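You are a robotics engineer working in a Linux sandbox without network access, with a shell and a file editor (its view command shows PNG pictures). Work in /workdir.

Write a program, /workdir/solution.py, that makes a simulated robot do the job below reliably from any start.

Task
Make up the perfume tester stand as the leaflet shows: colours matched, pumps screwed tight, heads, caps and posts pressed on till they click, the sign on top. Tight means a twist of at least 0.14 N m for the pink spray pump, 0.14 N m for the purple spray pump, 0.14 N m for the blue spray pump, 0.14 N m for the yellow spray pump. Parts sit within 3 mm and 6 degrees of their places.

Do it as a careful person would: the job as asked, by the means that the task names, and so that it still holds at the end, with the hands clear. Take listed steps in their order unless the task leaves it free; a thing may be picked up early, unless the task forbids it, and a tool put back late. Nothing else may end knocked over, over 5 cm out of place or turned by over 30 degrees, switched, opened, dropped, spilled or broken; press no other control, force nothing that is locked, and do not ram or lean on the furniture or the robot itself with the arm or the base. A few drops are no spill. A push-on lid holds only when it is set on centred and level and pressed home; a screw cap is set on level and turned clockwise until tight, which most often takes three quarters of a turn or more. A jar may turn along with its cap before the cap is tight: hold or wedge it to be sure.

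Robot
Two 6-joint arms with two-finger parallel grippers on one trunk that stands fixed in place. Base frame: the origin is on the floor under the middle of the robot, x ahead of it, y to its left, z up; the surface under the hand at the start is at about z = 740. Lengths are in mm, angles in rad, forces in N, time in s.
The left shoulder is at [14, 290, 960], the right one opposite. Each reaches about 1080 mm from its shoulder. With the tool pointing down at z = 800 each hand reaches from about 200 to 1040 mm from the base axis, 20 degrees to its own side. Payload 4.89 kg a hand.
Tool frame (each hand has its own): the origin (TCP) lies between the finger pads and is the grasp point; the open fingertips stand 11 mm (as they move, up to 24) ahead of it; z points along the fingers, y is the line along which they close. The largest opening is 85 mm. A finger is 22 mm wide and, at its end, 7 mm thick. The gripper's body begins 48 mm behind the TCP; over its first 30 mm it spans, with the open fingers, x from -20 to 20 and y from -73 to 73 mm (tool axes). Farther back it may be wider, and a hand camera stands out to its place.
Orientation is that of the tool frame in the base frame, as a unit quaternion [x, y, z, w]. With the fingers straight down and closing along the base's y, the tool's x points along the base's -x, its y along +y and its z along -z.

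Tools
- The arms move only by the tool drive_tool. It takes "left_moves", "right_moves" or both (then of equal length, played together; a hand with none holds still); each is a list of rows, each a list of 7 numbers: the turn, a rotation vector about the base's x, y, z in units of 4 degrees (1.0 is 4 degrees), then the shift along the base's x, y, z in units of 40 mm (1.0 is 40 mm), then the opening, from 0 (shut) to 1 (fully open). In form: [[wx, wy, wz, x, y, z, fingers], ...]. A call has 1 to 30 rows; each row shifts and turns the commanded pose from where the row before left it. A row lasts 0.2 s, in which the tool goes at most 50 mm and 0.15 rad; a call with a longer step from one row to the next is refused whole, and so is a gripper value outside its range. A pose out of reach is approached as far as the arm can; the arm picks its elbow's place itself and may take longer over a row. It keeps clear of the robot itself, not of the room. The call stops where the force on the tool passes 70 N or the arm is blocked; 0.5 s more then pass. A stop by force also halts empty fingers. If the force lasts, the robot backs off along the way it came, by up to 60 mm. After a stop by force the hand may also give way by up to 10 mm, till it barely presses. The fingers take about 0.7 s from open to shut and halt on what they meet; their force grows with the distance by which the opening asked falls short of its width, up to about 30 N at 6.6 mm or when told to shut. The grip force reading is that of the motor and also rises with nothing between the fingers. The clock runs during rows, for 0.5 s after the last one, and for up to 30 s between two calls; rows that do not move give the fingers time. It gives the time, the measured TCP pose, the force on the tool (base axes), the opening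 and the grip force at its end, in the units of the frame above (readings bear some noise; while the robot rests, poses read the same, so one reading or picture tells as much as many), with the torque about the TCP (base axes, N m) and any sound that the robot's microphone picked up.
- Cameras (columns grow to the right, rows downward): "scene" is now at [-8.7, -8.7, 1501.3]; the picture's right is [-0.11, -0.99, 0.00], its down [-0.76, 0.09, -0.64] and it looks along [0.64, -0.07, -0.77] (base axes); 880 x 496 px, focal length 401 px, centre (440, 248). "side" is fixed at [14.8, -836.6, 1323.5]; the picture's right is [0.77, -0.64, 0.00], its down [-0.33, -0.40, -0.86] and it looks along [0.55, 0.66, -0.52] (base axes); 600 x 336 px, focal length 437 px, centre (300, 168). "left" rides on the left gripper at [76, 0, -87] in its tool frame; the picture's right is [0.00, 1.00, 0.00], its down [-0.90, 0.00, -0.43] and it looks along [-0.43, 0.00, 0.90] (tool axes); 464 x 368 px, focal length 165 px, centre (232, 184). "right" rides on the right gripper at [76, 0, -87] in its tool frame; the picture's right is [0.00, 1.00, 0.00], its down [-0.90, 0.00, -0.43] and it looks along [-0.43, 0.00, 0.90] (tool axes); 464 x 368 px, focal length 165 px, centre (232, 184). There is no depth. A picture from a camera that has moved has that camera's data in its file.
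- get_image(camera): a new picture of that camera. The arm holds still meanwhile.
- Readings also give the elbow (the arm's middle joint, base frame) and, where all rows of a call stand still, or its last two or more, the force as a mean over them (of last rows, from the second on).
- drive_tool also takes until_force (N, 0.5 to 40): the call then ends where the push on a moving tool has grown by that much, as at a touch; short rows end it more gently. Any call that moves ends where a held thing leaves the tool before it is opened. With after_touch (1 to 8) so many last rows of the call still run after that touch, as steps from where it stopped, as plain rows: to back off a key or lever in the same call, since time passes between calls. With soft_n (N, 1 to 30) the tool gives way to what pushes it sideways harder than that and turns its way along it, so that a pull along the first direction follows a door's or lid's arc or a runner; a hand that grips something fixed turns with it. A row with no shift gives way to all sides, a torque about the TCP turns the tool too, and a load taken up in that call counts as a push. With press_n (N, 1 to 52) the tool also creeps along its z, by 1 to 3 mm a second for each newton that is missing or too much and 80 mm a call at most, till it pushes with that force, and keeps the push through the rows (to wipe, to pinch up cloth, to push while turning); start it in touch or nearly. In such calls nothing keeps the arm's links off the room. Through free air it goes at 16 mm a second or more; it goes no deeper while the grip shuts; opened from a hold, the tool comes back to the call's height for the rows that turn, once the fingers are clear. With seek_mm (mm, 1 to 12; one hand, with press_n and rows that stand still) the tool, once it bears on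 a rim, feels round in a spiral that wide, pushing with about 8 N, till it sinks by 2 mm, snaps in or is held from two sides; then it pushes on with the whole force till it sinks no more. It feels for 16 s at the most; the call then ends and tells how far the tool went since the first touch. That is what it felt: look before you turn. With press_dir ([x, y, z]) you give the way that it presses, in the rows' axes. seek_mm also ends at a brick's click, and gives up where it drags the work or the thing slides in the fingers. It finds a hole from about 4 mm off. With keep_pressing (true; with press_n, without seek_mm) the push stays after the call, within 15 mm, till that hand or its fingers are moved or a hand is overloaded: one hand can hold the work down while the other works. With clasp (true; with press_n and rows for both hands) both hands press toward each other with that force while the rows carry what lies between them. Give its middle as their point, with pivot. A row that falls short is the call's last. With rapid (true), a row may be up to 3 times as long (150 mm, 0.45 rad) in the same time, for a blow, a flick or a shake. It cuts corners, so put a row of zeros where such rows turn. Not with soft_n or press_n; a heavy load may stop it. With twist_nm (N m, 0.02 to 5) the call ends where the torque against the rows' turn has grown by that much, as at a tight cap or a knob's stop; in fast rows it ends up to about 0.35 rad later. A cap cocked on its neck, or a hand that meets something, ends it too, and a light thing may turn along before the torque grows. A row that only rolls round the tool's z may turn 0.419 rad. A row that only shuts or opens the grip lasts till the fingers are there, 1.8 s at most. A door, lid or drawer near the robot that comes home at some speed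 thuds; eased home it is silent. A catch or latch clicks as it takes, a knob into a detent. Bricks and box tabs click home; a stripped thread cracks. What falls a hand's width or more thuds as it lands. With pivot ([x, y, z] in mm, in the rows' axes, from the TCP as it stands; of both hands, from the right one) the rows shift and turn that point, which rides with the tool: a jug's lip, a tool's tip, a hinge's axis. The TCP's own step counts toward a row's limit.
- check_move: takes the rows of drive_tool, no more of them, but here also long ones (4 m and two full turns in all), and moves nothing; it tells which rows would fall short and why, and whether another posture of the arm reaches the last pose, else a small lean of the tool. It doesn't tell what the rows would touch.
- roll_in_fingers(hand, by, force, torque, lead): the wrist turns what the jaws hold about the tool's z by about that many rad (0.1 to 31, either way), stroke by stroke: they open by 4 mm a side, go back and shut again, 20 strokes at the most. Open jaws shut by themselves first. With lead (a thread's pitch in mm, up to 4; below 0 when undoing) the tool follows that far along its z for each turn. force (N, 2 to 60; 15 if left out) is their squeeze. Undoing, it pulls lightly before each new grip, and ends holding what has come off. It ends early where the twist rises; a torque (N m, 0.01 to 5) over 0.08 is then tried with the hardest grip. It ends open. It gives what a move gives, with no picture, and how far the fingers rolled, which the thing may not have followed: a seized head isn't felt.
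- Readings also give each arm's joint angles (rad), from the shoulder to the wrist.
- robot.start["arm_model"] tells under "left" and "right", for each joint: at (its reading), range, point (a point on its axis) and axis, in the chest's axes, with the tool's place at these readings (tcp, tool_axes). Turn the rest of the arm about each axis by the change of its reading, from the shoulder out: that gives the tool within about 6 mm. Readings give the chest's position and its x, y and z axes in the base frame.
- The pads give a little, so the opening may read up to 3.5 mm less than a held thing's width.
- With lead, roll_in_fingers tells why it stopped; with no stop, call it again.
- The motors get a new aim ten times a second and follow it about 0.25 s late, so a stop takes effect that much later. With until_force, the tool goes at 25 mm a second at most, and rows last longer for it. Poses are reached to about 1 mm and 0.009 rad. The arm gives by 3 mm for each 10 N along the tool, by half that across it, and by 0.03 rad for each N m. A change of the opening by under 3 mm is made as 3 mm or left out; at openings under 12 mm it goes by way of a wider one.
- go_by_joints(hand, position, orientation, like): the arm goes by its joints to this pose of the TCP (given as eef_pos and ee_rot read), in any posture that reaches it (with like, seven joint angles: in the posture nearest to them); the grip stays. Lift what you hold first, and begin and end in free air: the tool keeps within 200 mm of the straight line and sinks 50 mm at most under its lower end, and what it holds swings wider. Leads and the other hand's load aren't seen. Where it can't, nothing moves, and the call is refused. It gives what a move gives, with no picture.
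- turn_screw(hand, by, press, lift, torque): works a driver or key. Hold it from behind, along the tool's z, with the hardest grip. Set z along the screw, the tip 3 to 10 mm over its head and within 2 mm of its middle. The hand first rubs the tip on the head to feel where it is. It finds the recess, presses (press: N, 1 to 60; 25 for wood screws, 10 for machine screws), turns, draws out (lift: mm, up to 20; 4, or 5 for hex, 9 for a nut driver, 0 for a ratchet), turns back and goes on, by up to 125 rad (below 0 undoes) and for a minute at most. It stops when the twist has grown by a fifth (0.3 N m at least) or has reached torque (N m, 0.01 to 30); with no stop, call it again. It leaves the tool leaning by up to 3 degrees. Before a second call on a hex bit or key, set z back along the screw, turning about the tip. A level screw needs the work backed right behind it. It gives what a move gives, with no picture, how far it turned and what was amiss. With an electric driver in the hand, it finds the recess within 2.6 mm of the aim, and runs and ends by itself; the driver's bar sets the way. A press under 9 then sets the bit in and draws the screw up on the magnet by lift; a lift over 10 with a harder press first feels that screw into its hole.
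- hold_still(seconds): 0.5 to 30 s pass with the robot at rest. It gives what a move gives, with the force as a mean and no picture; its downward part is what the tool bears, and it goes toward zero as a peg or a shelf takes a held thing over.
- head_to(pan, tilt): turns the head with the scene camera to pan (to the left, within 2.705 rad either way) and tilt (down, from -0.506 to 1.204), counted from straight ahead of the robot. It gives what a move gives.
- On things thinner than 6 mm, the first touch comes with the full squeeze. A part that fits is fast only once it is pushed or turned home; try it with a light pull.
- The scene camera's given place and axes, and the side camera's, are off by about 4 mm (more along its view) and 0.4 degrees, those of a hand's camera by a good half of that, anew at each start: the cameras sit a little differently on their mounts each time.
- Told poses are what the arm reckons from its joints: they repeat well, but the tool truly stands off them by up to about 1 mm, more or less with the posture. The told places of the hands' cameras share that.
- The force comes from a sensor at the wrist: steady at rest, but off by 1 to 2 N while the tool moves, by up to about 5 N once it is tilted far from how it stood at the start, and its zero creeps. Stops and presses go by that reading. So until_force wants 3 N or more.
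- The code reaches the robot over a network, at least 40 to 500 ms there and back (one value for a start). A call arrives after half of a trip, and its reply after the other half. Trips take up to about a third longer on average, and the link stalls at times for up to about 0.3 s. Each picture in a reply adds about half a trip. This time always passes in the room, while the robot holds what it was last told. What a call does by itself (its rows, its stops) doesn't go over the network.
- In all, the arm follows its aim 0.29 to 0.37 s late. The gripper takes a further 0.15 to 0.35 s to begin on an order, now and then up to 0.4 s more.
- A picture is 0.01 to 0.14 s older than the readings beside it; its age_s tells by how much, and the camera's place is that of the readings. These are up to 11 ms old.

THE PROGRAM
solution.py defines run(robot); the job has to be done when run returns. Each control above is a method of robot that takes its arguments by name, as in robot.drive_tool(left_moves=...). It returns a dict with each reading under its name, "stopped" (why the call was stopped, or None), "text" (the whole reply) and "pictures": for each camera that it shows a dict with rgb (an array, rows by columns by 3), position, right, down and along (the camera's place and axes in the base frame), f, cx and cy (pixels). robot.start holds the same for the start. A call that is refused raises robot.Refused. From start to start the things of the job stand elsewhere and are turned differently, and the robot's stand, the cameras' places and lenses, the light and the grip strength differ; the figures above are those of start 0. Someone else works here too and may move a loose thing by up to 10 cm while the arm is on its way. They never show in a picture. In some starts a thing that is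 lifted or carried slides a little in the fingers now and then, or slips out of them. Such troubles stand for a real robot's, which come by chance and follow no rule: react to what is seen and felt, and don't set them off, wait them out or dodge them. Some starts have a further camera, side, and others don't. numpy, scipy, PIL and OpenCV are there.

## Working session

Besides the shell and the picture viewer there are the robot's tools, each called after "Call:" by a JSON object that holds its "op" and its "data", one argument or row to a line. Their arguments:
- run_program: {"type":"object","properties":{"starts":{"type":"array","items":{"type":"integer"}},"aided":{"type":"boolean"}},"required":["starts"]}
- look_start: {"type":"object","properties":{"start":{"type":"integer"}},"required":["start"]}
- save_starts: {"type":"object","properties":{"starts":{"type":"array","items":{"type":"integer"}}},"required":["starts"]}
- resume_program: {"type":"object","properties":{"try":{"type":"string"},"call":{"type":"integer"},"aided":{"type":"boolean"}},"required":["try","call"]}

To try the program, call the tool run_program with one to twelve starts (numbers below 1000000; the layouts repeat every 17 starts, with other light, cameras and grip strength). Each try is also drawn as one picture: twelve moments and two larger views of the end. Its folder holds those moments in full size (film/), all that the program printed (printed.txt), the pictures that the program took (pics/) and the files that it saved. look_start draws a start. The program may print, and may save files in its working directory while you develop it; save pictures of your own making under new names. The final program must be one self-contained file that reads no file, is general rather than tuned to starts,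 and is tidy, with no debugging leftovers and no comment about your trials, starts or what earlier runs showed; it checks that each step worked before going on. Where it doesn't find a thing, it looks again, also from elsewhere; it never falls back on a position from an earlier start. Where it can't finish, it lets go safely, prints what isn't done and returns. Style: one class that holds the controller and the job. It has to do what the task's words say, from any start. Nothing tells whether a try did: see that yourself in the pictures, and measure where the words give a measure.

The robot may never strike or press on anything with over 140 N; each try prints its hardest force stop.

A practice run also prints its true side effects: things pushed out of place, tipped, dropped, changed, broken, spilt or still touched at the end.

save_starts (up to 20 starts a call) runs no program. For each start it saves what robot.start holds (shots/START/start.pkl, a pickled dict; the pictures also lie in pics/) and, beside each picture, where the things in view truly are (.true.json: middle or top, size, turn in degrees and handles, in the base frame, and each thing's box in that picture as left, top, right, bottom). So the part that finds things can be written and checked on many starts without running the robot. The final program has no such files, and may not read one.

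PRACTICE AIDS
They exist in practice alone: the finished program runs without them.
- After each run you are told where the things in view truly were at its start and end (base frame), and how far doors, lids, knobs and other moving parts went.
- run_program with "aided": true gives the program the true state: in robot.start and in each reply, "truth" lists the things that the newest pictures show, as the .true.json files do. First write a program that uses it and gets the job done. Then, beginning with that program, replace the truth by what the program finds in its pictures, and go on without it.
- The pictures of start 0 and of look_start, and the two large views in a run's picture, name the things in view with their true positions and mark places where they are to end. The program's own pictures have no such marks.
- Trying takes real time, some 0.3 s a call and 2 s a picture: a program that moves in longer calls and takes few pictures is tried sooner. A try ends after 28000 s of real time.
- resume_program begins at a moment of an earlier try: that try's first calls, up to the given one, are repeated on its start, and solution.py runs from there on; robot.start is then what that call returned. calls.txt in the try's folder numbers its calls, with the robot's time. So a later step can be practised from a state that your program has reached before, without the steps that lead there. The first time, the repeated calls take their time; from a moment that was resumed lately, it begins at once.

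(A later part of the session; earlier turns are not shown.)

```bash
cd /workdir; sed -n 330,630p src/c_job.py; cat src/d_dev.py; cat lg.py mont.py dev/rv.py
```

```text
        self.spot([self.stand], views)
        if not self.stand.known:
            raise RuntimeError("the stand isn't found")
        close = [view for hand in self.hands[::-1] for view in self.calibrate(hand)]
        for view in views + close:
            self.align(view)
        self.read_tags(close)
        self.spot_missing(views + close[::3])
        self.floor = TABLE + 100

    def locate(self, part):
        """Looks for a part that isn't where it was: first around its last place, then over the whole table."""
        if part.frame is not None:
            hand = self.hands[int(part.frame[1, 3] < self.stand.frame[1, 3])]
            centre = np.clip(part.frame[:2, 3], (450, -600), (860, 600))
            stations = pose((*centre, 960)) @ spun(np.radians([-70, 0, 70])) @ pose((30, 0, 0)) @ DOWN
            self.spot_missing(self.sweep(hand, stations), 300)
        for shift in ((0, 0, 0), (60, 110, 20)):
            if not part.known:
                self.spot_missing(self.survey(shift))
        if not part.known:
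            raise RuntimeError("it isn't found")

    # ------------------------------------------------------------ grasping

    def seat_of(self, part):
        """The pose in which a part is to end."""
        if part.kind == "bottle":
            return self.stand.frame @ pose((*self.pockets[part.colour], 8))
        if part.kind == "post":
            return self.stand.frame @ pose((*POST_HOLES[part is self.all_of("post")[0]], 30))
        if part.kind == "sign":
            return self.stand.frame @ pose((0, POST_HOLES[0][1], 145.5))
        return self.thing("bottle", part.colour).frame @ pose(UP * {"pump": 72, "head": 101, "cap": 92}[part.kind])

    def hold_costs(self, tools, opening, without):
        """For each pose, the cost of the squeeze there and on the way in for the open hand; infinite if it can't be."""
        gaps, lowest = self.room(drawn_back(tools[:, None], np.array([0, 20, APPROACH])).reshape(-1, 4, 4), opening, without)
        gaps, lowest = gaps.reshape(-1, 3).min(1), lowest.reshape(-1, 3).min(1)
        return np.where((gaps > 3) & (lowest > TABLE + 0.5), 6 * ramp(gaps, 10, 3) + 2 * ramp(gaps, 25, 10), np.inf)

    def best_tool(self, tools, opening, without, hands):
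        """For each hand, the least cost among the poses, and the number of that pose."""
        tools = tools.copy()
        costs = np.array([np.maximum(*self.strain(hand, np.vstack([tools, drawn_back(tools, 90)]), without).reshape(2, -1))
                          for hand in hands])
        usable = np.isfinite(costs).any(0)
        if usable.any():
            costs[:, usable] += self.hold_costs(tools[usable], opening, without)
        costs += self.daring * self.chance.random(costs.shape)
        return zip(costs.min(1), costs.argmin(1))

    def plan(self, part, goal, hands=None):
        """The cheapest way to take a part to a goal, or None."""
        best, turns, hands = None, spins(SYMMETRY.get(part.kind, 24)), hands or self.hands
        for point, lean, bite, width, cost in HOLDS[part.kind]:
            hold = pose(point) @ pitched(180 + lean) @ pose(UP * (bite - fingertip(width)))
            grasps = part.frame @ turns @ hold
            level = np.flatnonzero((abs(grasps[:, 2, 1]) < 0.2) & (grasps[:, 2, 2] < 0.1))
            if not len(level) or best and best.cost < cost:
                continue
            picks = self.best_tool(grasps[level], width + 12, [part], hands)
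            drops = self.best_tool(goal @ turns @ hold, width + 9, [part] + self.column(part), hands)
            for hand, (pick_cost, pick), (drop_cost, drop) in zip(hands, picks, drops):
                total = cost + pick_cost + drop_cost + 0.7 * hand.parked
                if total < (best.cost if best else np.inf):
                    best = Record(cost=total, hand=hand, hold=hold, width=width, grasp=grasps[level[pick]], spin=turns[drop])
        return best

    def grasp_near(self, part, plan):
        """The planned grasp, fitted to where the part is now."""
        grasps = part.frame @ spins(SYMMETRY.get(part.kind, 720)) @ plan.hold
        return grasps[np.argmax((grasps[:, :3, :3] * plan.grasp[:3, :3]).sum((1, 2)))]

    def sight(self, part, hand):
        """Looks at a loose part from close by and measures it. Tells whether it is still about where it was."""
        view, before = self.look(hand), part.frame
        self.compose([view], [part])
        frame, score = climb(matcher([view], part.shape), part.shape, part.frame[None], self.chance, 3)
        part.frame, part.known = frame, score > FOUND
        part.known = part.known and self.measure([part], [view], (2, 2, 0.3, 0, 0, 0.05)) > 0.3
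        if not part.known:
            part.frame = before
        self.refresh(view)
        return part.known and norm(part.frame[:3, 3] - before[:3, 3]) < 10

    def fetch(self, part, plan):
        """Takes a part as planned and lifts it."""
        hand = plan.hand
        hand.opening = 85
        self.travel(hand, drawn_back(plan.grasp, 100))
        if not self.sight(part, hand):
            raise RuntimeError("it has moved")
        hand.opening = plan.width + 12
        self.drive(hand, rest=4)
        if self.drive(hand, drawn_back(self.grasp_near(part, plan), APPROACH), rest=1, until_force=6) or not self.sight(part, hand):
            raise RuntimeError("it has moved")
        grasp = self.grasp_near(part, plan)
        self.settle(hand, drawn_back(grasp, APPROACH - 5))
        self.drive(hand, drawn_back(grasp, 5), pace=5, until_force=5) or self.drive(hand, grasp, pace=2, rest=1, until_force=5)
        hand.aim = self.tool(hand)
        if norm(step_between(hand.aim, grasp)[0]) > 3:
            raise RuntimeError("the fingers met something")
        self.set_fingers(hand, 0)
        if not -4 < self.width(hand) - plan.width < 1.5:
            raise RuntimeError("the fingers missed it")
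        load = inv(plan.hold)
        load[2, 3] += (inv(hand.aim) @ grasp)[2, 3]
        hand.held, hand.load, hand.grip, part.known = part, load, self.width(hand), False
        self.drive(hand, nudged(hand.aim, UP * 30), pace=10)

    def measure_load(self, hand, view):
        """Finds how the held part sits in the fingers now."""
        part = hand.held
        self.compose([view], [part])
        expected = hand.aim @ hand.load
        plane = hand.aim[:3, [2, 0, 1]].T
        fits = []
        for frame in (expected, climb(matcher([view], part.shape), part.shape, expected[None], self.chance, 4, plane)[0]):
            def load(numbers, start=inv(hand.aim) @ frame):
                return pose(UP * 15 + numbers[:3], numbers[3:]) @ pose(UP * -15) @ start

            numbers, support = fit_edges(lambda numbers: [(view, part.shape, inv(view.frame) @ hand.aim @ load(numbers))],
                                         np.array([2, 0.5, 1, 0.005, 0.02, 0.005]))
            fits.append((support + 0.08 * (frame is expected), load(numbers)))
        support, load = max(fits, key=lambda fit: fit[0])
        if support > 0.3:
            hand.load = load
        return support

    def release(self, hand):
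        """Lets go of what the hand holds, and draws back."""
        if hand.held:
            self.put(hand.held, self.tool(hand) @ hand.load)
        hand.held = None
        self.set_fingers(hand, round(self.width(hand)) + 10)
        self.drive(hand, drawn_back(hand.aim, APPROACH), pace=15)

    # ------------------------------------------------------------ assembling

    def sight_stand(self, view, part):
        """Measures the stand, and the bottle that a part belongs on, from close by."""
        if self.measure([self.stand], [view], (2, 2, 1.5, 0, 0, 0.01)) < 0.5:
            raise RuntimeError("the stand isn't where it was")
        if self.column(part):
            self.measure(self.column(part), [view], (1, 1, 0, 0, 0, 0.03))

    def insert(self, part, plan):
        """Sets the held part on its seat. Where it stops on the rim, it is lifted and tried a little to the side."""
        hand, seating = plan.hand, SEATING[part.kind]

        def over(height, shift=(0, 0, 0)):
            return nudged(self.seat_of(part) @ plan.spin, UP * height + shift) @ inv(hand.load)

        self.travel(hand, over(seating.gap + 10))
        for _ in range(2):
            self.drive(hand, over(seating.gap), rest=1)
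            view = self.look(hand)
            self.measure_load(hand, view)
            self.sight_stand(view, part)
            if norm(step_between(hand.aim, over(seating.gap))[0]) < 3:
                break
        for shift in [(0, 0, 0), *placed(spins(6), np.array([[1.3, 0, 0]]))[:, 0]]:
            if self.settle(hand, over(max(self.height(hand, part) - 3, 0) if not any(shift) else seating.rim + 3, shift)):
                break
            if not self.settle(hand, over(seating.rim + 3, shift), pace=4, until_force=4):
                self.drive(hand, over(seating.rest - 3, shift), pace=1.2, rest=1, until_force=4)
            if self.height(hand, part) < seating.rest + 2.5:
                return
            self.drive(hand, nudged(hand.aim, UP * 6))
        raise RuntimeError("it doesn't go in")

    def height(self, hand, part):
        """How high the held part is over its seat."""
        return (self.tool(hand) @ hand.load - self.seat_of(part))[2, 3]

    def push(self, hand, depth, force):
        """Pushes down until it clicks, the force is reached or the depth is used up. Tells whether it clicked."""
        start = hand.aim = self.tool(hand)
        for step in np.arange(3, depth + force / 2.3, 3):
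            if self.drive(hand, nudged(start, UP * -step), pace=1) or self.clicked:
                break
            if abs(self.reading[hand.name + "_ft_force"][2]) > force:
                break
        clicked = self.clicked
        self.drive(hand, nudged(hand.aim, UP * max(self.tool(hand)[2, 3] - hand.aim[2, 3], 0)))
        hand.aim = self.tool(hand)
        return clicked

    def from_above(self, part, tips, opening):
        """Brings a hand over a mounted part. Gives the hand, and its pose with the tips at that height on the part."""
        hold = pose(UP * (tips + fingertip(opening))) @ DOWN
        tools = part.frame @ spins(24) @ hold
        costs = [(cost + 2 * hand.parked, hand, tools[index]) for hand, (cost, index)
                 in zip(self.hands, self.best_tool(tools, opening, [part] + self.column(part), self.hands))]
        cost, hand, tool = min(costs, key=lambda one: one[0])
        if not np.isfinite(cost):
            raise RuntimeError("there is no room over it")
        local = inv(part.frame) @ tool
        self.travel(hand, drawn_back(tool, APPROACH))
        self.set_fingers(hand, max(opening, 40))
        self.sight_stand(self.look(hand), part)
        self.set_fingers(hand, opening)
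        self.settle(hand, drawn_back(part.frame @ local, APPROACH - 10))
        return hand, part.frame @ local

    def press(self, part):
        """Presses a part home with the shut fingertips."""
        hand, tool = self.from_above(part, part.shape.corners[:, 2].max(), 0)
        self.drive(hand, drawn_back(tool, 3), pace=5, until_force=5)
        clicked = self.push(hand, 10, 48)
        self.drive(hand, drawn_back(tool, APPROACH), pace=15)
        if not clicked:
            raise RuntimeError("it doesn't click")

    def screw(self, pump):
        """Turns a pump down until the twist is well over what counts as tight."""
        hand, tool = self.from_above(pump, 4, 42)
        if self.drive(hand, tool, pace=4, rest=1, until_force=6):
            raise RuntimeError("the fingers met something")
        self.set_fingers(hand, 0)
        for _ in range(5):
            self.reading = self.robot.roll_in_fingers(hand=hand.name, by=8, force=30, torque=TWIST, lead=3)
            tight = "torque asked" in (self.reading["stopped"] or "")
            if tight:
                break
        hand.aim, hand.opening = self.tool(hand), 42
        self.drive(hand, rest=2)
        self.drive(hand, drawn_back(hand.aim, APPROACH), pace=15)
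        if not tight:
            raise RuntimeError("it doesn't get tight")

    def inspect(self, part, hand):
        """Checks by sight that a part sits on its seat."""
        self.set_fingers(hand, max(hand.opening, 50))
        view = self.look(hand)
        part.frame = self.seat_of(part) @ inv(self.seat_of(part)) @ part.frame
        self.sight_stand(view, part)
        support = self.measure([part], [view], (0.5, 0.5, 4, 0, 0, 0.02))
        return support > 0.3 and norm((part.frame - self.seat_of(part))[:3, 3]) < 2.5

    def mount(self, part, plan):
        """Takes a part to its place and makes it fast."""
        hand, seating = plan.hand, SEATING[part.kind]
        self.fetch(part, plan)
        self.insert(part, plan)
        clicked = seating.push and self.push(hand, seating.rest + 1, seating.push)
        self.release(hand)
        part.frame, part.mounted = nudged(self.seat_of(part) @ plan.spin, UP * seating.rest * (not clicked)), True
        if part.kind == "pump":
            self.screw(part)
        elif seating.push and not clicked:
            self.press(part)
        part.frame = self.seat_of(part) @ plan.spin
        hand = next(hand for hand in self.hands if not hand.parked)
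        self.inspect(part, hand)
        part.frame, part.done = self.seat_of(part) @ plan.spin, True

    def recover(self):
        """Frees and raises the hands after a trouble."""
        for hand in self.hands:
            if not hand.parked:
                hand.aim = self.tool(hand)
                self.release(hand)

    def do_step(self, parts):
        """Mounts the parts of one step of the leaflet, the handiest first."""
        tries = {part.number: 0 for part in parts}
        while parts := [part for part in parts if not part.done and tries[part.number] < 4]:
            part = parts[0]
            try:
                for part in parts:
                    if not part.known:
                        self.locate(part)
                self.daring = min(tries[part.number] for part in parts)
                plans = [(self.plan(part, self.seat_of(part)), part) for part in parts]
                plan, part = min(plans, key=lambda one: (tries[one[1].number], one[0].cost if one[0] else np.inf))
                if not plan:
                    raise RuntimeError("there is no way to take it")
                self.mount(part, plan)
            except (RuntimeError, self.robot.Refused) as trouble:
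                print(f"{part.name}: {trouble}")
                tries[part.number] += 1
                self.recover()

    def run(self):
        self.get_bearings()
        for kind in SEATING:
            self.do_step(self.all_of(kind))
        for hand in self.hands:
            self.park(hand)
        print("Not done:", [thing.name for thing in self.things if thing.kind in SEATING and not thing.done])


def run(robot):
    Job(robot).run()
import time as _time, traceback as _tb, pickle as _pk, os as _os, re as _re
np.set_printoptions(precision=2, suppress=True, linewidth=250)
def _s(a):
    if isinstance(a, Record):
        if hasattr(a, 'hold'): return f"plan({a.hand.name} cost={a.cost:.1f} w={a.width} lean={np.degrees(np.arctan2(a.hold[0,2]*-1,-a.hold[2,2])):.0f} at={_s(a.grasp)})"
        if hasattr(a, 'rgb'): return f"v{getattr(a,'n','')}"
        return getattr(a, 'name', 'rec')
    if isinstance(a, np.ndarray) and a.shape == (4, 4): return f"{a[:3,3]}z{a[:3,2]}y{np.degrees(np.arctan2(-a[0,1],a[1,1])):.1f}"
    if isinstance(a, np.ndarray): return str(a) if a.size < 12 else f"arr{a.shape}"
    if isinstance(a, (list, tuple)): return '[' + ','.join(_s(b) for b in a[:6]) + (f'..{len(a)}' if len(a) > 6 else '') + ']'
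    if isinstance(a, float): return f"{a:.2f}"
    return str(a)
_L = Record(depth=0, n=0, calls=0, f=None, job=None, views=[])
def _log(*a):
    print(f"{_L.job.reading['time_s']:6.1f} #{_L.calls}", ' ' * _L.depth + ' '.join(str(b) for b in a), file=_L.f, flush=True)
class _Robot:
    def __init__(s, r): s.r = r; s.start = r.start; s.Refused = r.Refused
    def __getattr__(s, name):
        def call(**k):
            r = getattr(s.r, name)(**k); _L.calls += 1
            if name not in ('get_image', 'check_move'):
                h = k.get('hand') or ('left' if 'left_moves' in k else 'right'); rows = k.get(h + '_moves', [])
                known = ('time_s', 'left_', 'right_', 'chest', 'head pan')
                t = [l for l in r['text'].split('\n') if l and not l.startswith(known)]
                _log('>', name[:5], h[0], len(rows), {a: b for a, b in k.items() if 'moves' not in a and a != 'hand'} or '', r[h + '_eef_pos'], 'F', r[h + '_ft_force'], 'Tz', r[h + '_wrist_torque'][2], 'w', r[h + '_gripper_width'], r[h + '_finger_force'], t or '')
            elif r.get('truth'): _L.truth = r['truth']
            return r
        return call
def _overlay(v, items, name):
    a = cv2.resize(v.rgb[..., ::-1].copy(), None, fx=2, fy=2, interpolation=cv2.INTER_CUBIC)
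    for sh, T in items:
        C = inv(v.frame) @ T; e = edges_in(v, sh, C)
        for q in (pixel_of(v, placed(C, e[:, 0])) + .5) * 2 - .5: cv2.circle(a, tuple(int(u) for u in np.round(q)), 0, (0, 255, 0), -1)
    cv2.imwrite(name, a, [cv2.IMWRITE_JPEG_QUALITY, 88])
def _flush(job):
    for v, tool, held, load in _L.views:
        if v is _L.views[-1][0] and v.hand:
            w = copy.copy(v); wipe(w); items = [(t.shape, t.frame) for t in job.around()]
            if held and v.hand.held is held: items.append((held.shape, tool @ v.hand.load))
            for it in items: draw(w, *it)
            _overlay(w, items, f'v/{v.n:03d}.jpg')
    _L.views = []
def _trace(name, after=None, quiet=False):
    f = getattr(Job, name)
    def g(self, *a, **k):
        t = _time.process_time(); pre = after(self, a, None, None) if after else None
        if not quiet: _log(name, ' '.join(_s(b) for b in a))
        _L.depth += 1
        try: r = f(self, *a, **k)
        except Exception as e:
            _L.depth -= 1; _log('!!', name, repr(e)); raise
        _L.depth -= 1
        if quiet: _log(name, ' '.join(_s(b) for b in a), '->', _s(r), after(self, a, r, pre) if after else '', f'{_time.process_time()-t:.1f}s')
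        return r
    setattr(Job, name, g)
def _d(A, B): s, w = step_between(A, B); return f"d{s} r{np.degrees(w)}"
for _n in ('get_bearings', 'locate', 'fetch', 'insert', 'release', 'press', 'screw', 'mount', 'recover', 'park', 'from_above', 'set_down', 'relay', 'tighten', 'finish'):
    if hasattr(Job, _n): _trace(_n)
for _n in ('plan', 'search', 'push', 'height', 'inspect', 'sight'):
    if hasattr(Job, _n): _trace(_n, quiet=True)
_trace('measure', lambda s, a, r, pre: a[0][0].frame if pre is None else _d(pre, a[0][0].frame) + ' ' + _s(a[0][0].frame), True)
_trace('measure_load', lambda s, a, r, pre: a[0].load if pre is None else _d(pre @ inv(pre) @ pose(UP * 15), a[0].load @ inv(pre) @ pose(UP * 15)), True)
_trace('calibrate', lambda s, a, r, pre: 0 if pre is None else f"{_d(np.eye(4), a[0].twist)} sag {a[0].sag:.2f} {_s(s.stand.frame)}", True)
_look, _drive = Job.look, Job.drive
def _look2(self, hand=None):
    v = _look(self, hand); v.n = _L.n; _L.n += 1; _log('look', v.n)
    _L.views.append((v, hand and hand.aim, hand and hand.held, hand and hand.load))
    _pk.dump(dict(png=cv2.imencode('.png', v.rgb)[1], told=v.told, frame=v.frame, focal=v.focal, centre=v.centre, hand=hand and hand.name, tool=hand and hand.aim, width=hand and self.width(hand), held=hand and hand.held and hand.held.number, load=hand and hand.load, grey=np.median(self.greys[hand.name if hand else 'scene'], 0), things=[(t.kind, t.colour, t.frame, t.known, t.mounted) for t in self.things], truth=getattr(_L, 'truth', None)), open(f'v/{v.n:03d}.pkl', 'wb'))
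    return v
def _drive2(self, *a, **k):
    _flush(self); return _drive(self, *a, **k)
Job.look, Job.drive = _look2, _drive2
def run(robot):
    _os.makedirs('v', exist_ok=True); _L.f = open('log.txt', 'w'); t0 = _time.time()
    job = _L.job = Job(_Robot(robot))
    try: job.run()
    except Exception: _log(_tb.format_exc()); print(_tb.format_exc()[-600:])
    _log('END real', round(_time.time() - t0), 'cpu', round(_time.process_time()))
import sys,re
# lg.py run from to [drop-regex]
run,a,b=sys.argv[1],int(sys.argv[2]),int(sys.argv[3]); drop=sys.argv[4] if len(sys.argv)>4 else '^$'; keep=sys.argv[5] if len(sys.argv)>5 else '.'
for l in open(f'/workdir/runs/{run}/log.txt'):
    m=re.match(r'\s*[\d.]+ #(\d+)\s+(.*)',l)
    if not m:
        print(l.rstrip()); continue
    if not a<=int(m[1])<=b: continue
    t=m[2]
    t=re.sub(r'"(left|right) joints allow[^"]*"(, )?','',t).replace(' []','')
    t=re.sub(r'stopped in row (\d+) \(\w+ hand\): the force on the tool changed by as much as was asked[^\'"]*',r'TOUCH\1',t)
    t=re.sub(r'z\[ ?-?0\. +-?0\. +-?1\. *\]','',t); t=re.sub(r' +',' ',t).replace('[ ','[').replace(' ]',']'); t=re.sub(r' \d+\.\ds$','',t)
    t=t.replace("'until_force': ",'uf').replace('> drive','>'); t=re.sub(r' Tz -?0\.0\d?','',t); t=re.sub(r'(\d)\.(?=[ \]])',r'\1',t); t=re.sub(r'\[v\d+,v\d+,[^\]]*\]','[vs]',t)
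    if re.search(drop,t) or not re.search(keep,t): continue
    print(m[1],t[:230])
import cv2, numpy as np, sys, os
def mont(files,out,cols=3,scale=1.0,crop=None,rot=False):
    ims=[]
    for f in files:
        a=cv2.imread(f) if isinstance(f,str) else f
        if crop: a=a[crop[1]:crop[3],crop[0]:crop[2]]
        if rot: a=a[::-1,::-1]
        a=cv2.resize(a,None,fx=scale,fy=scale,interpolation=cv2.INTER_CUBIC)
        if isinstance(f,str): cv2.putText(a,os.path.basename(f)[:-4],(4,14),0,.5,(0,255,0),1)
        ims.append(a)
    H=max(a.shape[0] for a in ims); W=max(a.shape[1] for a in ims)
    ims=[np.pad(a,((0,H-a.shape[0]),(0,W-a.shape[1]),(0,0))) for a in ims]
    while len(ims)%cols: ims.append(np.zeros_like(ims[0]))
    cv2.imwrite(out,np.vstack([np.hstack(ims[i:i+cols]) for i in range(0,len(ims),cols)]))
import sys,pickle; sys.path[:0]=['/workdir','/workdir/src','/workdir/dev']
from data import *
import functools
shape_of=functools.cache(shape_of)
def rv(run,n):
    d=pickle.load(open(f'/workdir/runs/{run}/v/{n:03d}.pkl','rb'))
    rgb=cv2.imdecode(d['png'],1)
    v=Record(rgb=rgb,size=np.array(rgb.shape[1::-1]),told=d['told'],frame=d['frame'],focal=d['focal'],centre=d['centre'],hand_depth=np.full(rgb.shape[:2],np.inf,'f4'),d=Record(**d))
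    wipe(v)
    if d['hand']: draw(v,gripper(round(d['width'])),d['tool']); v.hand_depth=v.depth
    wipe(v); sort_colours(v,d['grey'])
    v.T={}
    for k,c,F,kn,m in d['things']:
        if kn: v.T[(k,c) if (k,c) not in v.T else (k,2)]=F
    v.held=d['things'][d['held']][:2] if d['held'] else None
    return v
def comp(v,without=()):
    wipe(v)
    for key,F in v.T.items():
        if key not in without: draw(v,shape_of(key[0],key[1] if key[1]!=2 else None),F)
    if v.held and v.held not in without: draw(v,shape_of(*v.held),v.d.tool@v.d.load)
def zoom(f,cx,cy,w,h,s=2.5):
    a=cv2.imread(f); return cv2.resize(a[2*cy-h:2*cy+h,2*cx-w:2*cx+w],None,fx=s,fy=s,interpolation=cv2.INTER_CUBIC)
```

View /workdir/start0/pics/000_scene.png

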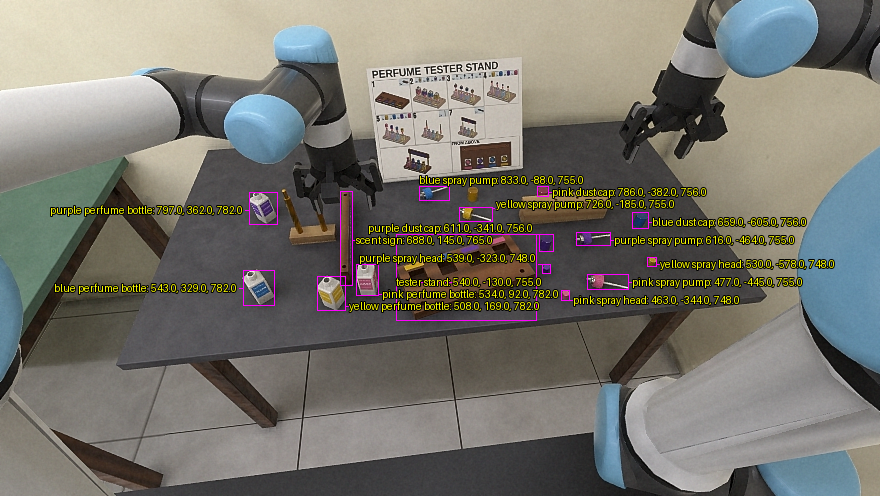

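```bash
cd /workdir; ls runs; ls runs/008* | head -40; ls dev shots | head -60; cat dev/data.py
```

```text
002_start0
003_start0
004_start0
004_start3
005_start0
006_start0
007_start1
007_start10
007_start14
007_start16
007_start2
007_start3
007_start6
007_start7
008_start0
008_start1
009_start0
runs/008_start0:
calls.txt
film
film.png
log.txt
pics
printed.txt
solution.py
v

runs/008_start1:
calls.txt
film
film.png
log.txt
pics
printed.txt
solution.py
v
dev:
__pycache__
basic.py
data.py
dims.py
exp.py
rv.py
t1.py
t2.py
t3.py
t4.py
vis.py

shots:
0
1
10
11
12
13
14
15
16
2
3
4
5
6
7
8
9
import sys,pickle,time,glob; sys.path[:0]=['/workdir','/workdir/src']
from mont import mont
import numpy as np
np.set_printoptions(precision=2,suppress=True,linewidth=220)
from a_geometry import *
KIND={'tester stand':'stand','scent sign':'sign','perfume bottle':'bottle','spray pump':'pump','spray head':'head','dust cap':'cap'}
def key_of(name):
    for k,v in KIND.items():
        if name.endswith(k): return v,(name[:-len(k)].strip() or None)
def true_pose(t):
    kind,col=key_of(t['name']); c=np.array(t['centre']); R=spun(np.radians(t['yaw']))
    if kind=='pump' and t['tilt']>45: R=R@pitched(90); c=c+R[:3,2]*10
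    elif kind=='pump': c=c+UP*10
    else: c[2]=t['foot_top_z'][0]
    return nudged(R,c)
def truths(P):
    T={}
    for p in P:
        for t in p.get('truth') or []:
            if key_of(t['name']): T.setdefault(key_of(t['name']),true_pose(t))
    return T
SETS=(1,2,3,6,7,10,14,16)
def load(s): return pickle.load(open(f'/workdir/runs/007_start{s}/pics.pkl','rb'))
from b_sight import *
MOUNT=pose((76,0,-87)); a=np.arcsin(0.43); MOUNT[:3,:3]=np.transpose([[0,1,0],[-np.cos(a),0,-np.sin(a)],[-np.sin(a),0,np.cos(a)]])
def overlay(v,items,scale=3,crop=None,at=None):
    a=cv2.resize(v.rgb[...,::-1].copy(),None,fx=scale,fy=scale,interpolation=cv2.INTER_CUBIC); U=[]
    for sh,T in items:
        C=inv(v.frame)@T; uv=pixel_of(v,placed(C,edges_in(v,sh,C)[:,0])); U.append(uv)
        for q in (uv+.5)*scale-.5: cv2.circle(a,tuple(np.round(q).astype(int)),0 if scale<5 else 1,(0,255,0),-1)
    if crop:
        U=np.vstack(U+[np.empty((0,2))]); c=(U.min(0)+U.max(0))/2*scale if len(U) else np.array([0,0])
        if at is not None: c=np.array(at)*scale
        a=cv2.getRectSubPix(a,(crop,crop),(round(c[0])+.5*(1-crop%2),round(c[1])+.5*(1-crop%2)))
    return a
```

```bash
cd /workdir; grep -n "mount\|!!" runs/008_start0/log.txt | cut -c1-150 | head -50; python lg.py 008_start0 0 75 '^> |^search|^look' | cut -c1-170 | head -50
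```

```text
90: 100.9 #47 mount yellow bottle plan(left cost=0.1 w=36 lean=-0 at=[506.46 169.66 811.63]z[ 0. -0. -1.]y-31.7)
138: 163.5 #74 mount blue bottle plan(left cost=0.5 w=36 lean=-0 at=[541.76 328.85 811.63]z[ 0.  0. -1.]y36.4)
186: 220.1 #103 mount purple bottle plan(left cost=0.8 w=36 lean=-0 at=[794.74 362.44 811.63]z[ 0. -0. -1.]y-31.3)
229: 272.0 #129 mount pink bottle plan(right cost=1.2 w=36 lean=-0 at=[532.75  91.94 811.63]z[ 0.  0. -1.]y85.6)
277: 327.9 #156 mount pink pump plan(right cost=1.0 w=29.4 lean=-45 at=[ 491.34 -414.62  766.72]z[-0.3  -0.64 -0.71]y64.8)
343: 492.7 #198 mount blue pump plan(right cost=2.6 w=29.4 lean=-45 at=[819.22 -53.22 766.72]z[ 0.24 -0.66 -0.71]y110.0)
405: 665.7 #237 mount yellow pump plan(left cost=4.2 w=29.4 lean=-45 at=[ 741.1  -154.64  766.72]z[-0.34 -0.62 -0.71]y60.9)
467: 840.7 #276 mount purple pump plan(right cost=4.9 w=29.4 lean=-45 at=[ 612.56 -429.08  766.72]z[ 0.03 -0.71 -0.71]y92.2)
538:1013.5 #321 mount pink head plan(right cost=0.0 w=15.8 lean=-0 at=[ 461.11 -344.85  768.  ]z[-0. -0. -1.]y-107.4)
594:1075.9 #356 mount yellow head plan(right cost=0.0 w=15.8 lean=-0 at=[ 529.38 -579.24  768.  ]z[-0. -0. -1.]y-129.9)
647:1137.2 #389 mount purple head plan(right cost=0.4 w=15.8 lean=-0 at=[ 536.9  -323.25  768.  ]z[ 0. -0. -1.]y-66.7)
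697:1189.8 #420 mount blue head plan(right cost=1.7 w=15.8 lean=-0 at=[ 766.92 -435.39  768.  ]z[ 0.  0. -1.]y2.4)
715:1213.4 #432  !! fetch RuntimeError('the fingers missed it')
716:1213.4 #432 !! mount RuntimeError('the fingers missed it')
722:1216.7 #434 mount blue head plan(right cost=2.3 w=15.8 lean=-0 at=[ 767.97 -435.42  767.93]z[ 0.  0. -1.]y0.5)
728:1219.2 #436  !! fetch RuntimeError('it has moved')
729:1219.2 #436 !! mount RuntimeError('it has moved')
748:1230.4 #442 mount pink cap plan(right cost=0.0 w=27.4 lean=-0 at=[ 783.88 -382.27  776.  ]z[ 0. -0. -1.]y-6.1)
814:1304.1 #486 mount purple cap plan(right cost=0.0 w=27.4 lean=-0 at=[ 610.15 -341.86  776.  ]z[ 0. -0. -1.]y-40.3)
868:1364.6 #520 mount blue cap plan(right cost=0.0 w=27.4 lean=-0 at=[ 659.19 -606.64  776.  ]z[ 0. -0. -1.]y-19.5)
917:1419.5 #550 mount yellow cap plan(right cost=0.0 w=27.4 lean=-0 at=[ 805.27 -191.85  776.  ]z[ 0.  0. -1.]y64.0)
992:1509.2 #603 mount the post plan(left cost=0.8 w=7.2 lean=-0 at=[709.   257.98 906.5 ]z[-0. -0. -1.]y-105.0)
1046:1576.6 #638 mount the post plan(left cost=1.9 w=7.2 lean=-0 at=[707.54 199.79 906.5 ]z[ 0. -0. -1.]y-88.4)
1099:1640.0 #674 mount the sign plan(left cost=1.1 w=18 lean=-0 at=[665.15 144.11 789.  ]z[ 0.  0. -1.]y1.1)
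0 get_bearings 
0 park left
1 park right
13 park left
38 calibrate right -> [vs] d[-1.04 1.87 2.39] r[0.11 0.02 0.07] sag -0.04 [538.85 -130.12 740]y104.7
38 park right
47 calibrate left -> [vs] d[0.6 -0.25 4.81] r[0.2 -0.12 -0.18] sag -0.03 [538.62 -129.9 740]y104.5
47 plan pink bottle [588.13 -225.56 748]y104.5 -> plan(right cost=1.2 w=36 lean=-0 at=[532.75 91.94 811.63]y85.6)
47 plan purple bottle [570.61 -157.78 748]y104.5 -> plan(left cost=0.8 w=36 lean=-0 at=[794.74 362.44 811.63]y-31.3)
47 plan blue bottle [553.1 -90.01 748]y104.5 -> plan(left cost=0.5 w=36 lean=-0 at=[541.76 328.85 811.63]y36.4)
47 plan yellow bottle [535.58 -22.23 748]y104.5 -> plan(left cost=0.1 w=36 lean=-0 at=[506.46 169.66 811.63]y-31.7)
47 mount yellow bottle plan(left cost=0.1 w=36 lean=-0 at=[506.46 169.66 811.63]y-31.7)
47 fetch yellow bottle plan(left cost=0.1 w=36 lean=-0 at=[506.46 169.66 811.63]y-31.7)
49 measure [yellow bottle] [v22] [2,2,0.30,0,0,0.05] -> 0.77 d[1.02 0.01 0.22] r[0 0 -2.1] [507.87 168.73 740.22]y-32.3
49 sight yellow bottle left -> True
52 measure [yellow bottle] [v23] [2,2,0.30,0,0,0.05] -> 0.77 d[0.54 -0.13 0.35] r[0 0 -2.36] [507.9 168.79 740.57]y-32.8
52 sight yellow bottle left -> True
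60 insert yellow bottle plan(left cost=0.1 w=36 lean=-0 at=[506.46 169.66 811.63]y-31.7)
63 measure_load left v24 -> 0.82 d[-0.21 -0.36 2.15] r[-0.1 0.69 -0.05]
63 measure [the stand] [v24] [2,2,1.50,0,0,0.01] -> 0.90 d[0.24 -0.25 -0.2] r[0 0 0.04] [538.86 -130.15 739.8]y104.5
63 height left yellow bottle -> 46.22
70 height left yellow bottle -> -1.08
70 release left
74 measure [the stand] [v25] [2,2,1.50,0,0,0.01] -> 0.89 d[0 0.17 0.21] r[0 0 -0.03] [538.86 -129.98 740.01]y104.5
74 measure [yellow bottle] [v25] [1,1,0,0,0,0.03] -> 0.80 d[-0.12 -0.99 0] r[0 0 0.78] [535.69 -23.3 748.01]y-74.7
74 measure [yellow bottle] [v25] [0.50,0.50,4,0,0,0.02] -> 0.81 d[-0.41 0.67 1.81] r[-0 -0 -0.32] [535.28 -22.63 749.82]y-75.0
74 inspect yellow bottle left -> True
74 plan pink bottle [588.4 -225.62 748]y104.5 -> plan(right cost=1.2 w=36 lean=-0 at=[532.75 91.94 811.63]y85.6)
74 plan purple bottle [570.87 -157.85 748.01]y104.5 -> plan(left cost=0.8 w=36 lean=-0 at=[794.74 362.44 811.63]y-31.3)
74 plan blue bottle [553.33 -90.08 748.01]y104.5 -> plan(left cost=0.5 w=36 lean=-0 at=[541.76 328.85 811.63]y36.4)
74 mount blue bottle plan(left cost=0.5 w=36 lean=-0 at=[541.76 328.85 811.63]y36.4)
74 fetch blue bottle plan(left cost=0.5 w=36 lean=-0 at=[541.76 328.85 811.63]y36.4)
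```

```bash
cd /workdir; python lg.py 008_start0 156 198 '^search|^look|^plan' | cut -c1-210; echo; python lg.py 008_start0 321 356 '^search|^look|^plan' | cut -c1-200
```

```text
156 measure [the stand] [v37] [2,2,1.50,0,0,0.01] -> 0.83 d[-0.22 0.09 0] r[0 0 0.04] [538.17 -129.89 739.9]y104.6
156 measure [pink bottle] [v37] [1,1,0,0,0,0.03] -> 0.87 d[-0.47 -0.31 0] r[0 -0 0.6] [587.42 -225.75 747.89]y105.2
156 measure [pink bottle] [v37] [0.50,0.50,4,0,0,0.02] -> 0.87 d[0.21 -0.58 1.77] r[0 -0 -0.01] [587.63 -226.33 749.66]y105.2
156 inspect pink bottle right -> True
156 mount pink pump plan(right cost=1.0 w=29.4 lean=-45 at=[491.34 -414.62 766.72]z[-0.3 -0.64 -0.71]y64.8)
156 fetch pink pump plan(right cost=1.0 w=29.4 lean=-45 at=[491.34 -414.62 766.72]z[-0.3 -0.64 -0.71]y64.8)
157 > r 13 [523.3, -349.9, 837.1] F [0.1, -0.7, 1.1] w 85.1 0.2
158 measure [pink pump] [v38] [2,2,0.30,0,0,0.05] -> 0.68 d[0.49 2.24 -0.02] r[0 -0 0.97] [481.04 -435.9 754.68]z[0.4 0.92 0]y66.5
158 sight pink pump right -> True
159 > r 4 [523.3, -349.9, 837.3] F [0.2, -0.7, 1.0] w 41.2 0.0
160 > r 3 {uf6} [505.2, -383.8, 799.9] F [0.3, -0.6, 1.1] w 41.2 0.1
161 measure [pink pump] [v39] [2,2,0.30,0,0,0.05] -> 0.68 d[-0.06 2.21 -0.01] r[-0 -0 -1.47] [481.13 -435.96 754.67]z[0.4 0.92 0]y66.7
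161 sight pink pump right -> True
162 > r 2 [503.3, -387.2, 794.9] F [0.3, -0.5, 1.0] w 41.2 0.0
163 > r 2 [502.5, -387.0, 795.0] F [0.1, -0.8, 1.0] w 41.2 0.0
164 > r 2 [501.6, -387.0, 794.9] F [0.5, -0.6, 0.7] w 41.2 0.1
165 > r 2 [502.7, -387.0, 795.2] F [0.1, -0.5, 0.7] w 41.2 0.0
166 > r 8 {uf5} [492.4, -409.0, 770.3] F [0.3, -0.4, 1.2] w 41.2 0.1
167 > r 4 {uf5} [490.9, -412.5, 766.7] F [0.3, -0.4, 1.2] w 41.2 0.0
168 > r 2 [490.9, -412.5, 766.9] F [0.4, -0.6, 1.4] w 28.8 29.6
169 > r 3 [490.6, -412.5, 796.3] F [0.1, -0.8, 0.4] w 28.8 30.0
169 insert pink pump plan(right cost=1.0 w=29.4 lean=-45 at=[491.34 -414.62 766.72]z[-0.3 -0.64 -0.71]y64.8)
170 > r 20 [578.7, -234.9, 935.7] F [-0.5, 0.2, -0.1] w 28.8 29.3
171 > r 2 [579.4, -234.1, 924.3] F [0.0, 0.2, 0.0] w 28.8 29.8
172 measure_load right v40 -> 0.76 d[-0.68 -0.62 0.68] r[-0.03 0.8 0.03]
172 measure [the stand] [v40] [2,2,1.50,0,0,0.01] -> 0.75 d[0.38 -0.29 -0.1] r[0 -0 -0] [538.55 -130.19 739.8]y104.6
172 measure [pink bottle] [v40] [1,1,0,0,0,0.03] -> 0.87 d[0.14 -0.07 0] r[-0 0 -0.16] [588.41 -225.8 747.79]y104.5
172 height right pink pump -> 79.28
173 > r 2 [579.1, -234.9, 920.9] F [-0.3, 0.6, 0.5] w 28.8 28.9
174 > r 2 [579.3, -234.8, 920.7] F [-0.7, 0.5, 0.3] w 28.8 29.7
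175 > r 2 [578.2, -235.0, 921.8] F [0.0, 0.4, -0.3] w 28.8 30.3
176 > r 2 [578.1, -234.0, 920.7] F [-0.1, 0.6, 0.1] w 28.8 29.9
177 > r 16 {uf4} [578.5, -234.4, 860.2] F [-0.4, 0.4, 0.3] w 28.8 30.1
178 > r 2 {uf4} [578.4, -234.3, 861.5] F [-0.1, 0.7, -0.1] w 28.8 29.6
179 > r 2 {uf4} [578.4, -234.3, 860.4] F [-0.3, 0.6, -0.1] w 28.8 29.4
180 > r 2 {uf4} [578.1, -235.4, 861.4] F [0.0, 0.4, -0.4] w 28.8 29.6
181 > r 11 {uf4} [578.3, -234.8, 855.3] F [-0.2, 0.2, -0.9] w 28.8 29.5 ["TOUCH8's line, as far along as the tool got"]
181 height right pink pump -> 10.36
181 release right
182 > r 2 [578.3, -234.8, 855.5] F [-0.3, 0.2, 0.2] w 39.2 0.0
183 > r 3 [555.8, -257.7, 887.1] F [0.3, 0.5, -0.5] w 39.2 0.0
183 screw pink pump
183 from_above pink pump 4 42
184 > r 10 [588.7, -226.2, 899.8] F [0.1, 0.2, 0.7] w 39.2 0.1
185 > r 2 [588.7, -226.1, 899.7] F [0.3, 0.1, 0.7] w 41.9 0.1
186 measure [the stand] [v41] [2,2,1.50,0,0,0.01] -> 0.90 d[-0.35 -0.1 0.17] r[0 0 0.02] [538.21 -130.29 739.97]y104.6
186 measure [pink bottle,pink pump] [v41] [1,1,0,0,0,0.03] -> 0.50 d[-0.07 1.08 0] r[-0 0 -0.26] [588.03 -224.81 747.96]y104.2
187 > r 2 [588.7, -226.1, 899.7] F [0.0, 0.2, 0.7] w 41.9 0.1
188 > r 2 [589.4, -225.2, 890.1] F [-0.4, 0.6, 0.4] w 41.9 0.0
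189 > r 2 [587.9, -224.9, 890.1] F [-0.1, 0.6, 0.5] w 41.9 0.1
190 > r 10 {uf6} [588.0, -224.6, 854.2] F [0.1, 0.8, 0.7] w 41.9 0.1
191 > r 2 [588.0, -224.6, 854.4] F [0.1, 0.6, 0.9] w 28.8 29.5
192 > roll_ r 0 {'by': 8, 'force': 30, 'torque': 0.2, 'lead': 3} [588.4, -225.0, 850.9] F [0.0, 0.3, 0.4] w 43.9 0.0 ['fingers rolled: 7.994', 'strokes: 4']
193 > roll_ r 0 {'by': 8, 'force': 30, 'torque': 0.2, 'lead': 3} [589.7, -225.7, 848.2] F [0.0, 0.5, 0.2] w 43.9 0.1 ['fingers rolled: 7.994', 'strokes: 5']
194 > roll_ r 0 {'by': 8, 'force': 30, 'torque': 0.2, 'lead': 3} [590.2, -226.0, 847.6] F [0.0, 0.6, 0.2] w 43.6 0.0 ['fingers rolled: 2.217', 'strokes: 3', 'stopped: the twist at the wrist rose to the torque a
195 > r 2 [590.2, -226.0, 847.6] F [-0.1, 0.6, 0.2] w 43.6 0.0
196 > r 4 [590.9, -226.1, 892.6] F [0.0, 0.5, -0.1] w 43.9 0.2
197 > r 2 [590.9, -226.1, 892.6] F [-0.2, 0.6, -0.1] w 50.0 0.0
198 measure [the stand] [v42] [2,2,1.50,0,0,0.01] -> 0.96 d[0.54 -0.28 0.12] r[0 0 0.03] [538.75 -130.57 740.08]y104.7
198 measure [pink bottle,pink pump] [v42] [1,1,0,0,0,0.03] -> 0.58 d[0.05 -1.59 0] r[0 0 1.84] [588.67 -226.66 748.07]y106.1
198 measure [pink pump] [v42] [0.50,0.50,4,0,0,0.02] -> 0.47 d[-0.08 -0.43 -1.72] r[-0 -0 -0.05] [588.59 -227.1 818.36]y46.0
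198 inspect pink pump right -> True
198 mount blue pump plan(right cost=2.6 w=29.4 lean=-45 at=[819.22 -53.22 766.72]z[0.24 -0.66 -0.71]y110.0)
198 fetch blue pump plan(right cost=2.6 w=29.4 lean=-45 at=[819.22 -53.22 766.72]z[0.24 -0.66 -0.71]y110.0)

321 measure [the stand] [v57] [2,2,1.50,0,0,0.01] -> 0.93 d[0.11 0.08 0.31] r[0 0 0.03] [538.72 -130.29 740.21]y104.7
321 measure [purple bottle,purple pump] [v57] [1,1,0,0,0,0.03] -> 0.62 d[0.64 -0.64 0] r[0 0 1.17] [570.81 -158.82 748.2]y-74.2
321 measure [purple pump] [v57] [0.50,0.50,4,0,0,0.02] -> 0.53 d[0.16 0.01 1.14] r[0 -0 -0.05] [570.97 -158.82 821.34]y15.7
321 inspect purple pump right -> True
321 mount pink head plan(right cost=0.0 w=15.8 lean=-0 at=[461.11 -344.85 768]y-107.4)
321 fetch pink head plan(right cost=0.0 w=15.8 lean=-0 at=[461.11 -344.85 768]y-107.4)
322 > r 8 [460.0, -343.7, 867.5] F [0.1, 0.6, 0.8] w 84.8 0.0
323 measure [pink head] [v58] [2,2,0.30,0,0,0.05] -> 0.79 d[-0.19 0.12 -0.01] r[-0 -0 0] [461.81 -344.44 739.99]y171.1
323 sight pink head right -> True
324 > r 4 [460.2, -343.6, 867.6] F [0.2, 0.9, 0.7] w 28.4 0.0
325 > r 3 {uf6} [462.2, -342.9, 813.1] F [0.5, 1.0, 0.9] w 28.4 0.0
326 measure [pink head] [v59] [2,2,0.30,0,0,0.05] -> 1.00 d[0.31 0.69 -0.04] r[-0 -0 0.05] [461.46 -344.85 739.95]y159.2
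326 sight pink head right -> True
327 > r 2 [461.3, -342.8, 808.2] F [0.4, 1.0, 0.6] w 28.4 0.1
328 > r 2 [462.0, -344.8, 808.1] F [0.1, 0.9, 0.5] w 28.4 0.0
329 > r 2 [461.1, -344.8, 807.2] F [0.2, 1.2, 0.4] w 28.4 0.2
330 > r 2 [461.1, -344.7, 808.1] F [0.3, 0.9, 0.4] w 28.4 0.1
331 > r 8 {uf5} [461.9, -344.7, 773.0] F [0.4, 0.9, 1.0] w 28.4 0.1
332 > r 4 {uf5} [461.7, -344.9, 768.2] F [0.0, 0.9, 0.8] w 28.4 0.1
333 > r 2 [461.7, -344.8, 768.3] F [0.3, 0.8, 1.0] w 15.1 29.6
334 > r 3 [461.5, -344.6, 798.6] F [0.2, 1.0, 0.0] w 15.1 30.0
334 insert pink head plan(right cost=0.0 w=15.8 lean=-0 at=[461.11 -344.85 768]y-107.4)
335 > r 30 [587.5, -227.3, 931.9] F [0.1, 0.5, 0.4] w 15.1 30.0
336 > r 2 [587.6, -227.3, 932.0] F [-0.2, 0.4, 0.1] w 15.1 30.2
337 > r 2 [588.7, -226.4, 922.7] F [0.5, 0.9, 0.5] w 15.1 30.0
338 measure_load right v60 -> 0.79 d[1.51 -0.15 0.23] r[0.01 0.08 -0]
338 measure [the stand] [v60] [2,2,1.50,0,0,0.01] -> 0.82 d[-0.53 -0.01 -0.2] r[0 0 -0.06] [538.19 -130.3 740.01]y104.6
338 measure [pink bottle,pink pump] [v60] [1,1,0,0,0,0.03] -> 0.62 d[-0.28 0.59 0] r[0 -0 0.87] [587.77 -225.82 748]y106.9
338 height right pink head -> 45.23
339 > r 2 [588.8, -224.1, 920.0] F [0.2, 0.6, 0.5] w 15.1 29.7
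340 > r 2 [587.1, -224.8, 919.2] F [0.5, 0.8, 0.7] w 15.1 29.8
341 > r 2 [587.3, -223.8, 920.3] F [0.3, 0.6, 0.2] w 15.1 29.5
342 > r 2 [587.1, -224.9, 919.2] F [0.3, 0.9, 0.5] w 15.1 30.0
343 > r 10 {uf4} [587.2, -223.8, 887.2] F [0.3, 0.6, 0.7] w 15.1 29.6
344 > r 2 {uf4} [587.2, -223.7, 886.4] F [0.5, 1.0, 0.6] w 15.1 30.6
345 > r 2 {uf4} [587.2, -225.0, 886.3] F [0.7, 1.3, 0.7] w 15.1 30.1
346 > r 2 {uf4} [587.0, -225.0, 886.2] F [0.8, 1.1, 0.6] w 15.1 30.4
347 > r 7 {uf4} [587.3, -223.9, 882.3] F [0.3, 0.7, 4.7] w 15.1 29.9
347 height right pink head -> 4.83
348 > r 3 [588.0, -223.7, 881.2] F [-0.2, 0.6, 8.0] w 15.1 29.7
349 > r 3 [588.0, -223.6, 880.1] F [0.8, 0.4, 12.1] w 15.1 29.8
350 > r 3 [588.4, -223.4, 878.8] F [-0.4, -0.1, 17.2] w 15.1 30.2
351 > r 3 [588.3, -223.5, 876.2] F [0.8, -0.4, 17.5] w 15.1 29.8 ['heard: snap']
352 > r 1 [588.1, -223.6, 876.3] F [1.3, 0.4, 5.3] w 15.1 30.0
352 push right 6.70 30 -> True
352 release right
353 > r 2 [588.1, -223.6, 876.4] F [0.4, 0.6, 0.3] w 24.8 0.0
354 > r 3 [587.2, -223.3, 919.3] F [0.7, 0.8, -0.3] w 24.8 0.0
355 > r 2 [587.2, -223.2, 919.7] F [0.3, 0.8, -0.3] w 50.0 0.1
356 measure [the stand] [v61] [2,2,1.50,0,0,0.01] -> 0.84 d[-0.06 -0.06 0.12] r[0 0 0.04] [538.13 -130.35 740.13]y104.7
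356 measure [pink bottle,pink pump,pink head] [v61] [1,1,0,0,0,0.03] -> 0.61 d[-0.03 0.13 0] r[0 -0 0.19] [587.75 -225.71 748.12]y107.1
356 measure [pink head] [v61] [0.50,0.50,4,0,0,0.02] -> 0.68 d[0.05 0.11 -0.42] r[0 0 0.01] [587.8 -225.61 848.69]y107.2
356 inspect pink head right -> True
356 mount yellow head plan(right cost=0.0 w=15.8 lean=-0 at=[529.38 -579.24 768]y-129.9)
356 fetch yellow head plan(right cost=0.0 w=15.8 lean=-0 at=[529.38 -579.24 768]y-129.9)
```

```bash
cd /workdir; python lg.py 008_start0 442 486 '^search|^look|^plan' | cut -c1-180 | tail -48; cat runs/008_start0/printed.txt | head -20
```

```text
452 > r 7 {uf5} [785.0, -382.7, 781.6] F [0.4, 0.9, 0.9] w 39.6 0.1
453 > r 4 {uf5} [785.2, -382.6, 776.3] F [0.0, 0.7, 0.7] w 39.6 0.1
454 > r 2 [785.1, -382.6, 776.3] F [0.2, 0.7, 0.7] w 26.8 29.7
455 > r 3 [784.9, -383.0, 805.8] F [0.0, 0.9, -0.1] w 26.8 29.9
455 insert pink cap plan(right cost=0.0 w=27.4 lean=-0 at=[783.88 -382.27 776]y-6.1)
456 > r 20 [588.3, -224.9, 931.6] F [0.2, 0.7, 0.8] w 26.8 29.6
457 > r 2 [588.8, -225.9, 921.6] F [0.3, 0.7, 0.4] w 26.8 29.5
458 measure_load right v75 -> 0.76 d[-0.18 -0.6 -0.05] r[0.02 0.12 0]
458 measure [the stand] [v75] [2,2,1.50,0,0,0.01] -> 0.85 d[-0.47 0.12 -0.27] r[0 0 -0.1] [538.29 -130.19 739.92]y104.6
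458 measure [pink bottle,pink pump,pink head] [v75] [1,1,0,0,0,0.03] -> 0.65 d[0.12 0.22 0] r[-0 -0 0] [587.92 -225.39 747.91]y107.1
458 height right pink cap -> 45.27
459 > r 2 [589.0, -225.2, 918.5] F [0.2, 0.8, 0.4] w 26.8 29.4
460 > r 2 [587.8, -226.0, 918.4] F [0.3, 0.8, 0.3] w 26.8 29.5
461 > r 2 [586.7, -225.8, 918.3] F [0.5, 1.1, 0.3] w 26.8 29.7
462 > r 2 [588.0, -226.0, 919.5] F [0.3, 0.9, 0.1] w 26.8 29.5
463 > r 9 {uf4} [587.1, -226.0, 887.3] F [0.0, 0.6, 0.5] w 26.8 30.0
464 > r 2 {uf4} [587.0, -225.7, 888.4] F [0.1, 0.9, 0.3] w 26.8 29.9
465 > r 2 {uf4} [587.9, -225.7, 888.5] F [0.1, 0.8, 0.4] w 26.8 29.9
466 > r 2 {uf4} [587.9, -225.7, 888.6] F [0.1, 0.9, 0.4] w 26.8 29.5
467 > r 13 {uf4} [587.3, -225.8, 881.5] F [0.3, 0.8, 0.8] w 26.8 30.3 ["TOUCH10's line, as far along as the tool got"]
467 height right pink cap -> 5.16
468 > r 1 [587.3, -225.6, 887.9] F [0.3, 0.8, 0.0] w 26.8 29.4
469 > r 2 [588.3, -225.9, 888.6] F [0.0, 0.7, 0.4] w 26.8 29.3
470 > r 2 [589.4, -225.1, 888.0] F [-0.1, 0.6, 0.0] w 26.8 29.8
471 > r 2 [588.1, -225.9, 888.1] F [0.0, 0.7, -0.1] w 26.8 29.5
472 > r 2 [589.3, -226.0, 888.6] F [0.0, 1.3, 0.1] w 26.8 29.5
473 > r 2 {uf4} [588.5, -225.9, 888.6] F [0.1, 0.7, 0.0] w 26.8 29.6
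474 > r 2 {uf4} [588.1, -225.6, 887.6] F [0.0, 0.8, 0.1] w 26.8 29.9
475 > r 2 {uf4} [589.2, -226.0, 888.7] F [0.0, 0.9, 0.0] w 26.8 30.1
476 > r 2 {uf4} [588.4, -226.0, 888.7] F [0.1, 1.0, 0.0] w 26.8 29.3
477 > r 13 {uf4} [588.7, -225.7, 876.6] F [0.3, 0.8, 1.4] w 26.8 29.8 ["TOUCH13's line, as far along as the tool got"]
477 height right pink cap -> 0.27
478 > r 3 [589.0, -225.6, 876.5] F [-0.6, 0.5, 7.6] w 26.8 29.3
479 > r 3 [589.3, -225.3, 876.5] F [-0.4, 0.3, 14.2] w 26.8 30.1
480 > r 3 [589.5, -225.5, 876.4] F [-1.4, 1.2, 20.9] w 26.8 29.5
481 > r 3 [589.6, -225.3, 875.5] F [-4.0, -0.5, 26.5] w 26.8 29.4 ['heard: snap']
482 > r 1 [588.9, -226.0, 875.7] F [1.1, 1.2, 1.0] w 26.8 29.7
482 push right 3 30 -> True
482 release right
483 > r 2 [589.0, -225.9, 875.7] F [0.4, 0.6, 0.6] w 37.6 0.1
484 > r 4 [588.8, -226.0, 920.3] F [0.2, 0.9, -0.3] w 37.6 0.1
485 > r 2 [588.8, -226.0, 920.1] F [0.4, 0.8, -0.5] w 50.4 0.1
486 measure [the stand] [v76] [2,2,1.50,0,0,0.01] -> 0.87 d[-0.36 -0.09 -0.1] r[0 0 0.01] [537.93 -130.28 739.82]y104.6
486 measure [pink bottle,pink pump,pink cap,pink head] [v76] [1,1,0,0,0,0.03] -> 0.47 d[0.27 -0.58 -0] r[0 0 -0.93] [587.85 -226.04 747.81]y106.2
486 measure [pink cap] [v76] [0.50,0.50,4,0,0,0.02] -> 0.85 d[-0.25 0.12 -1.16] r[0 -0 -0.01] [587.61 -225.93 838.65]y106.2
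486 inspect pink cap right -> True
486 mount purple cap plan(right cost=0.0 w=27.4 lean=-0 at=[610.15 -341.86 776]y-40.3)
486 fetch purple cap plan(right cost=0.0 w=27.4 lean=-0 at=[610.15 -341.86 776]y-40.3)
blue head: the fingers missed it
blue head: it has moved
blue head: there is no way to take it
blue head: there is no way to take it
Not done: ['blue head']
```

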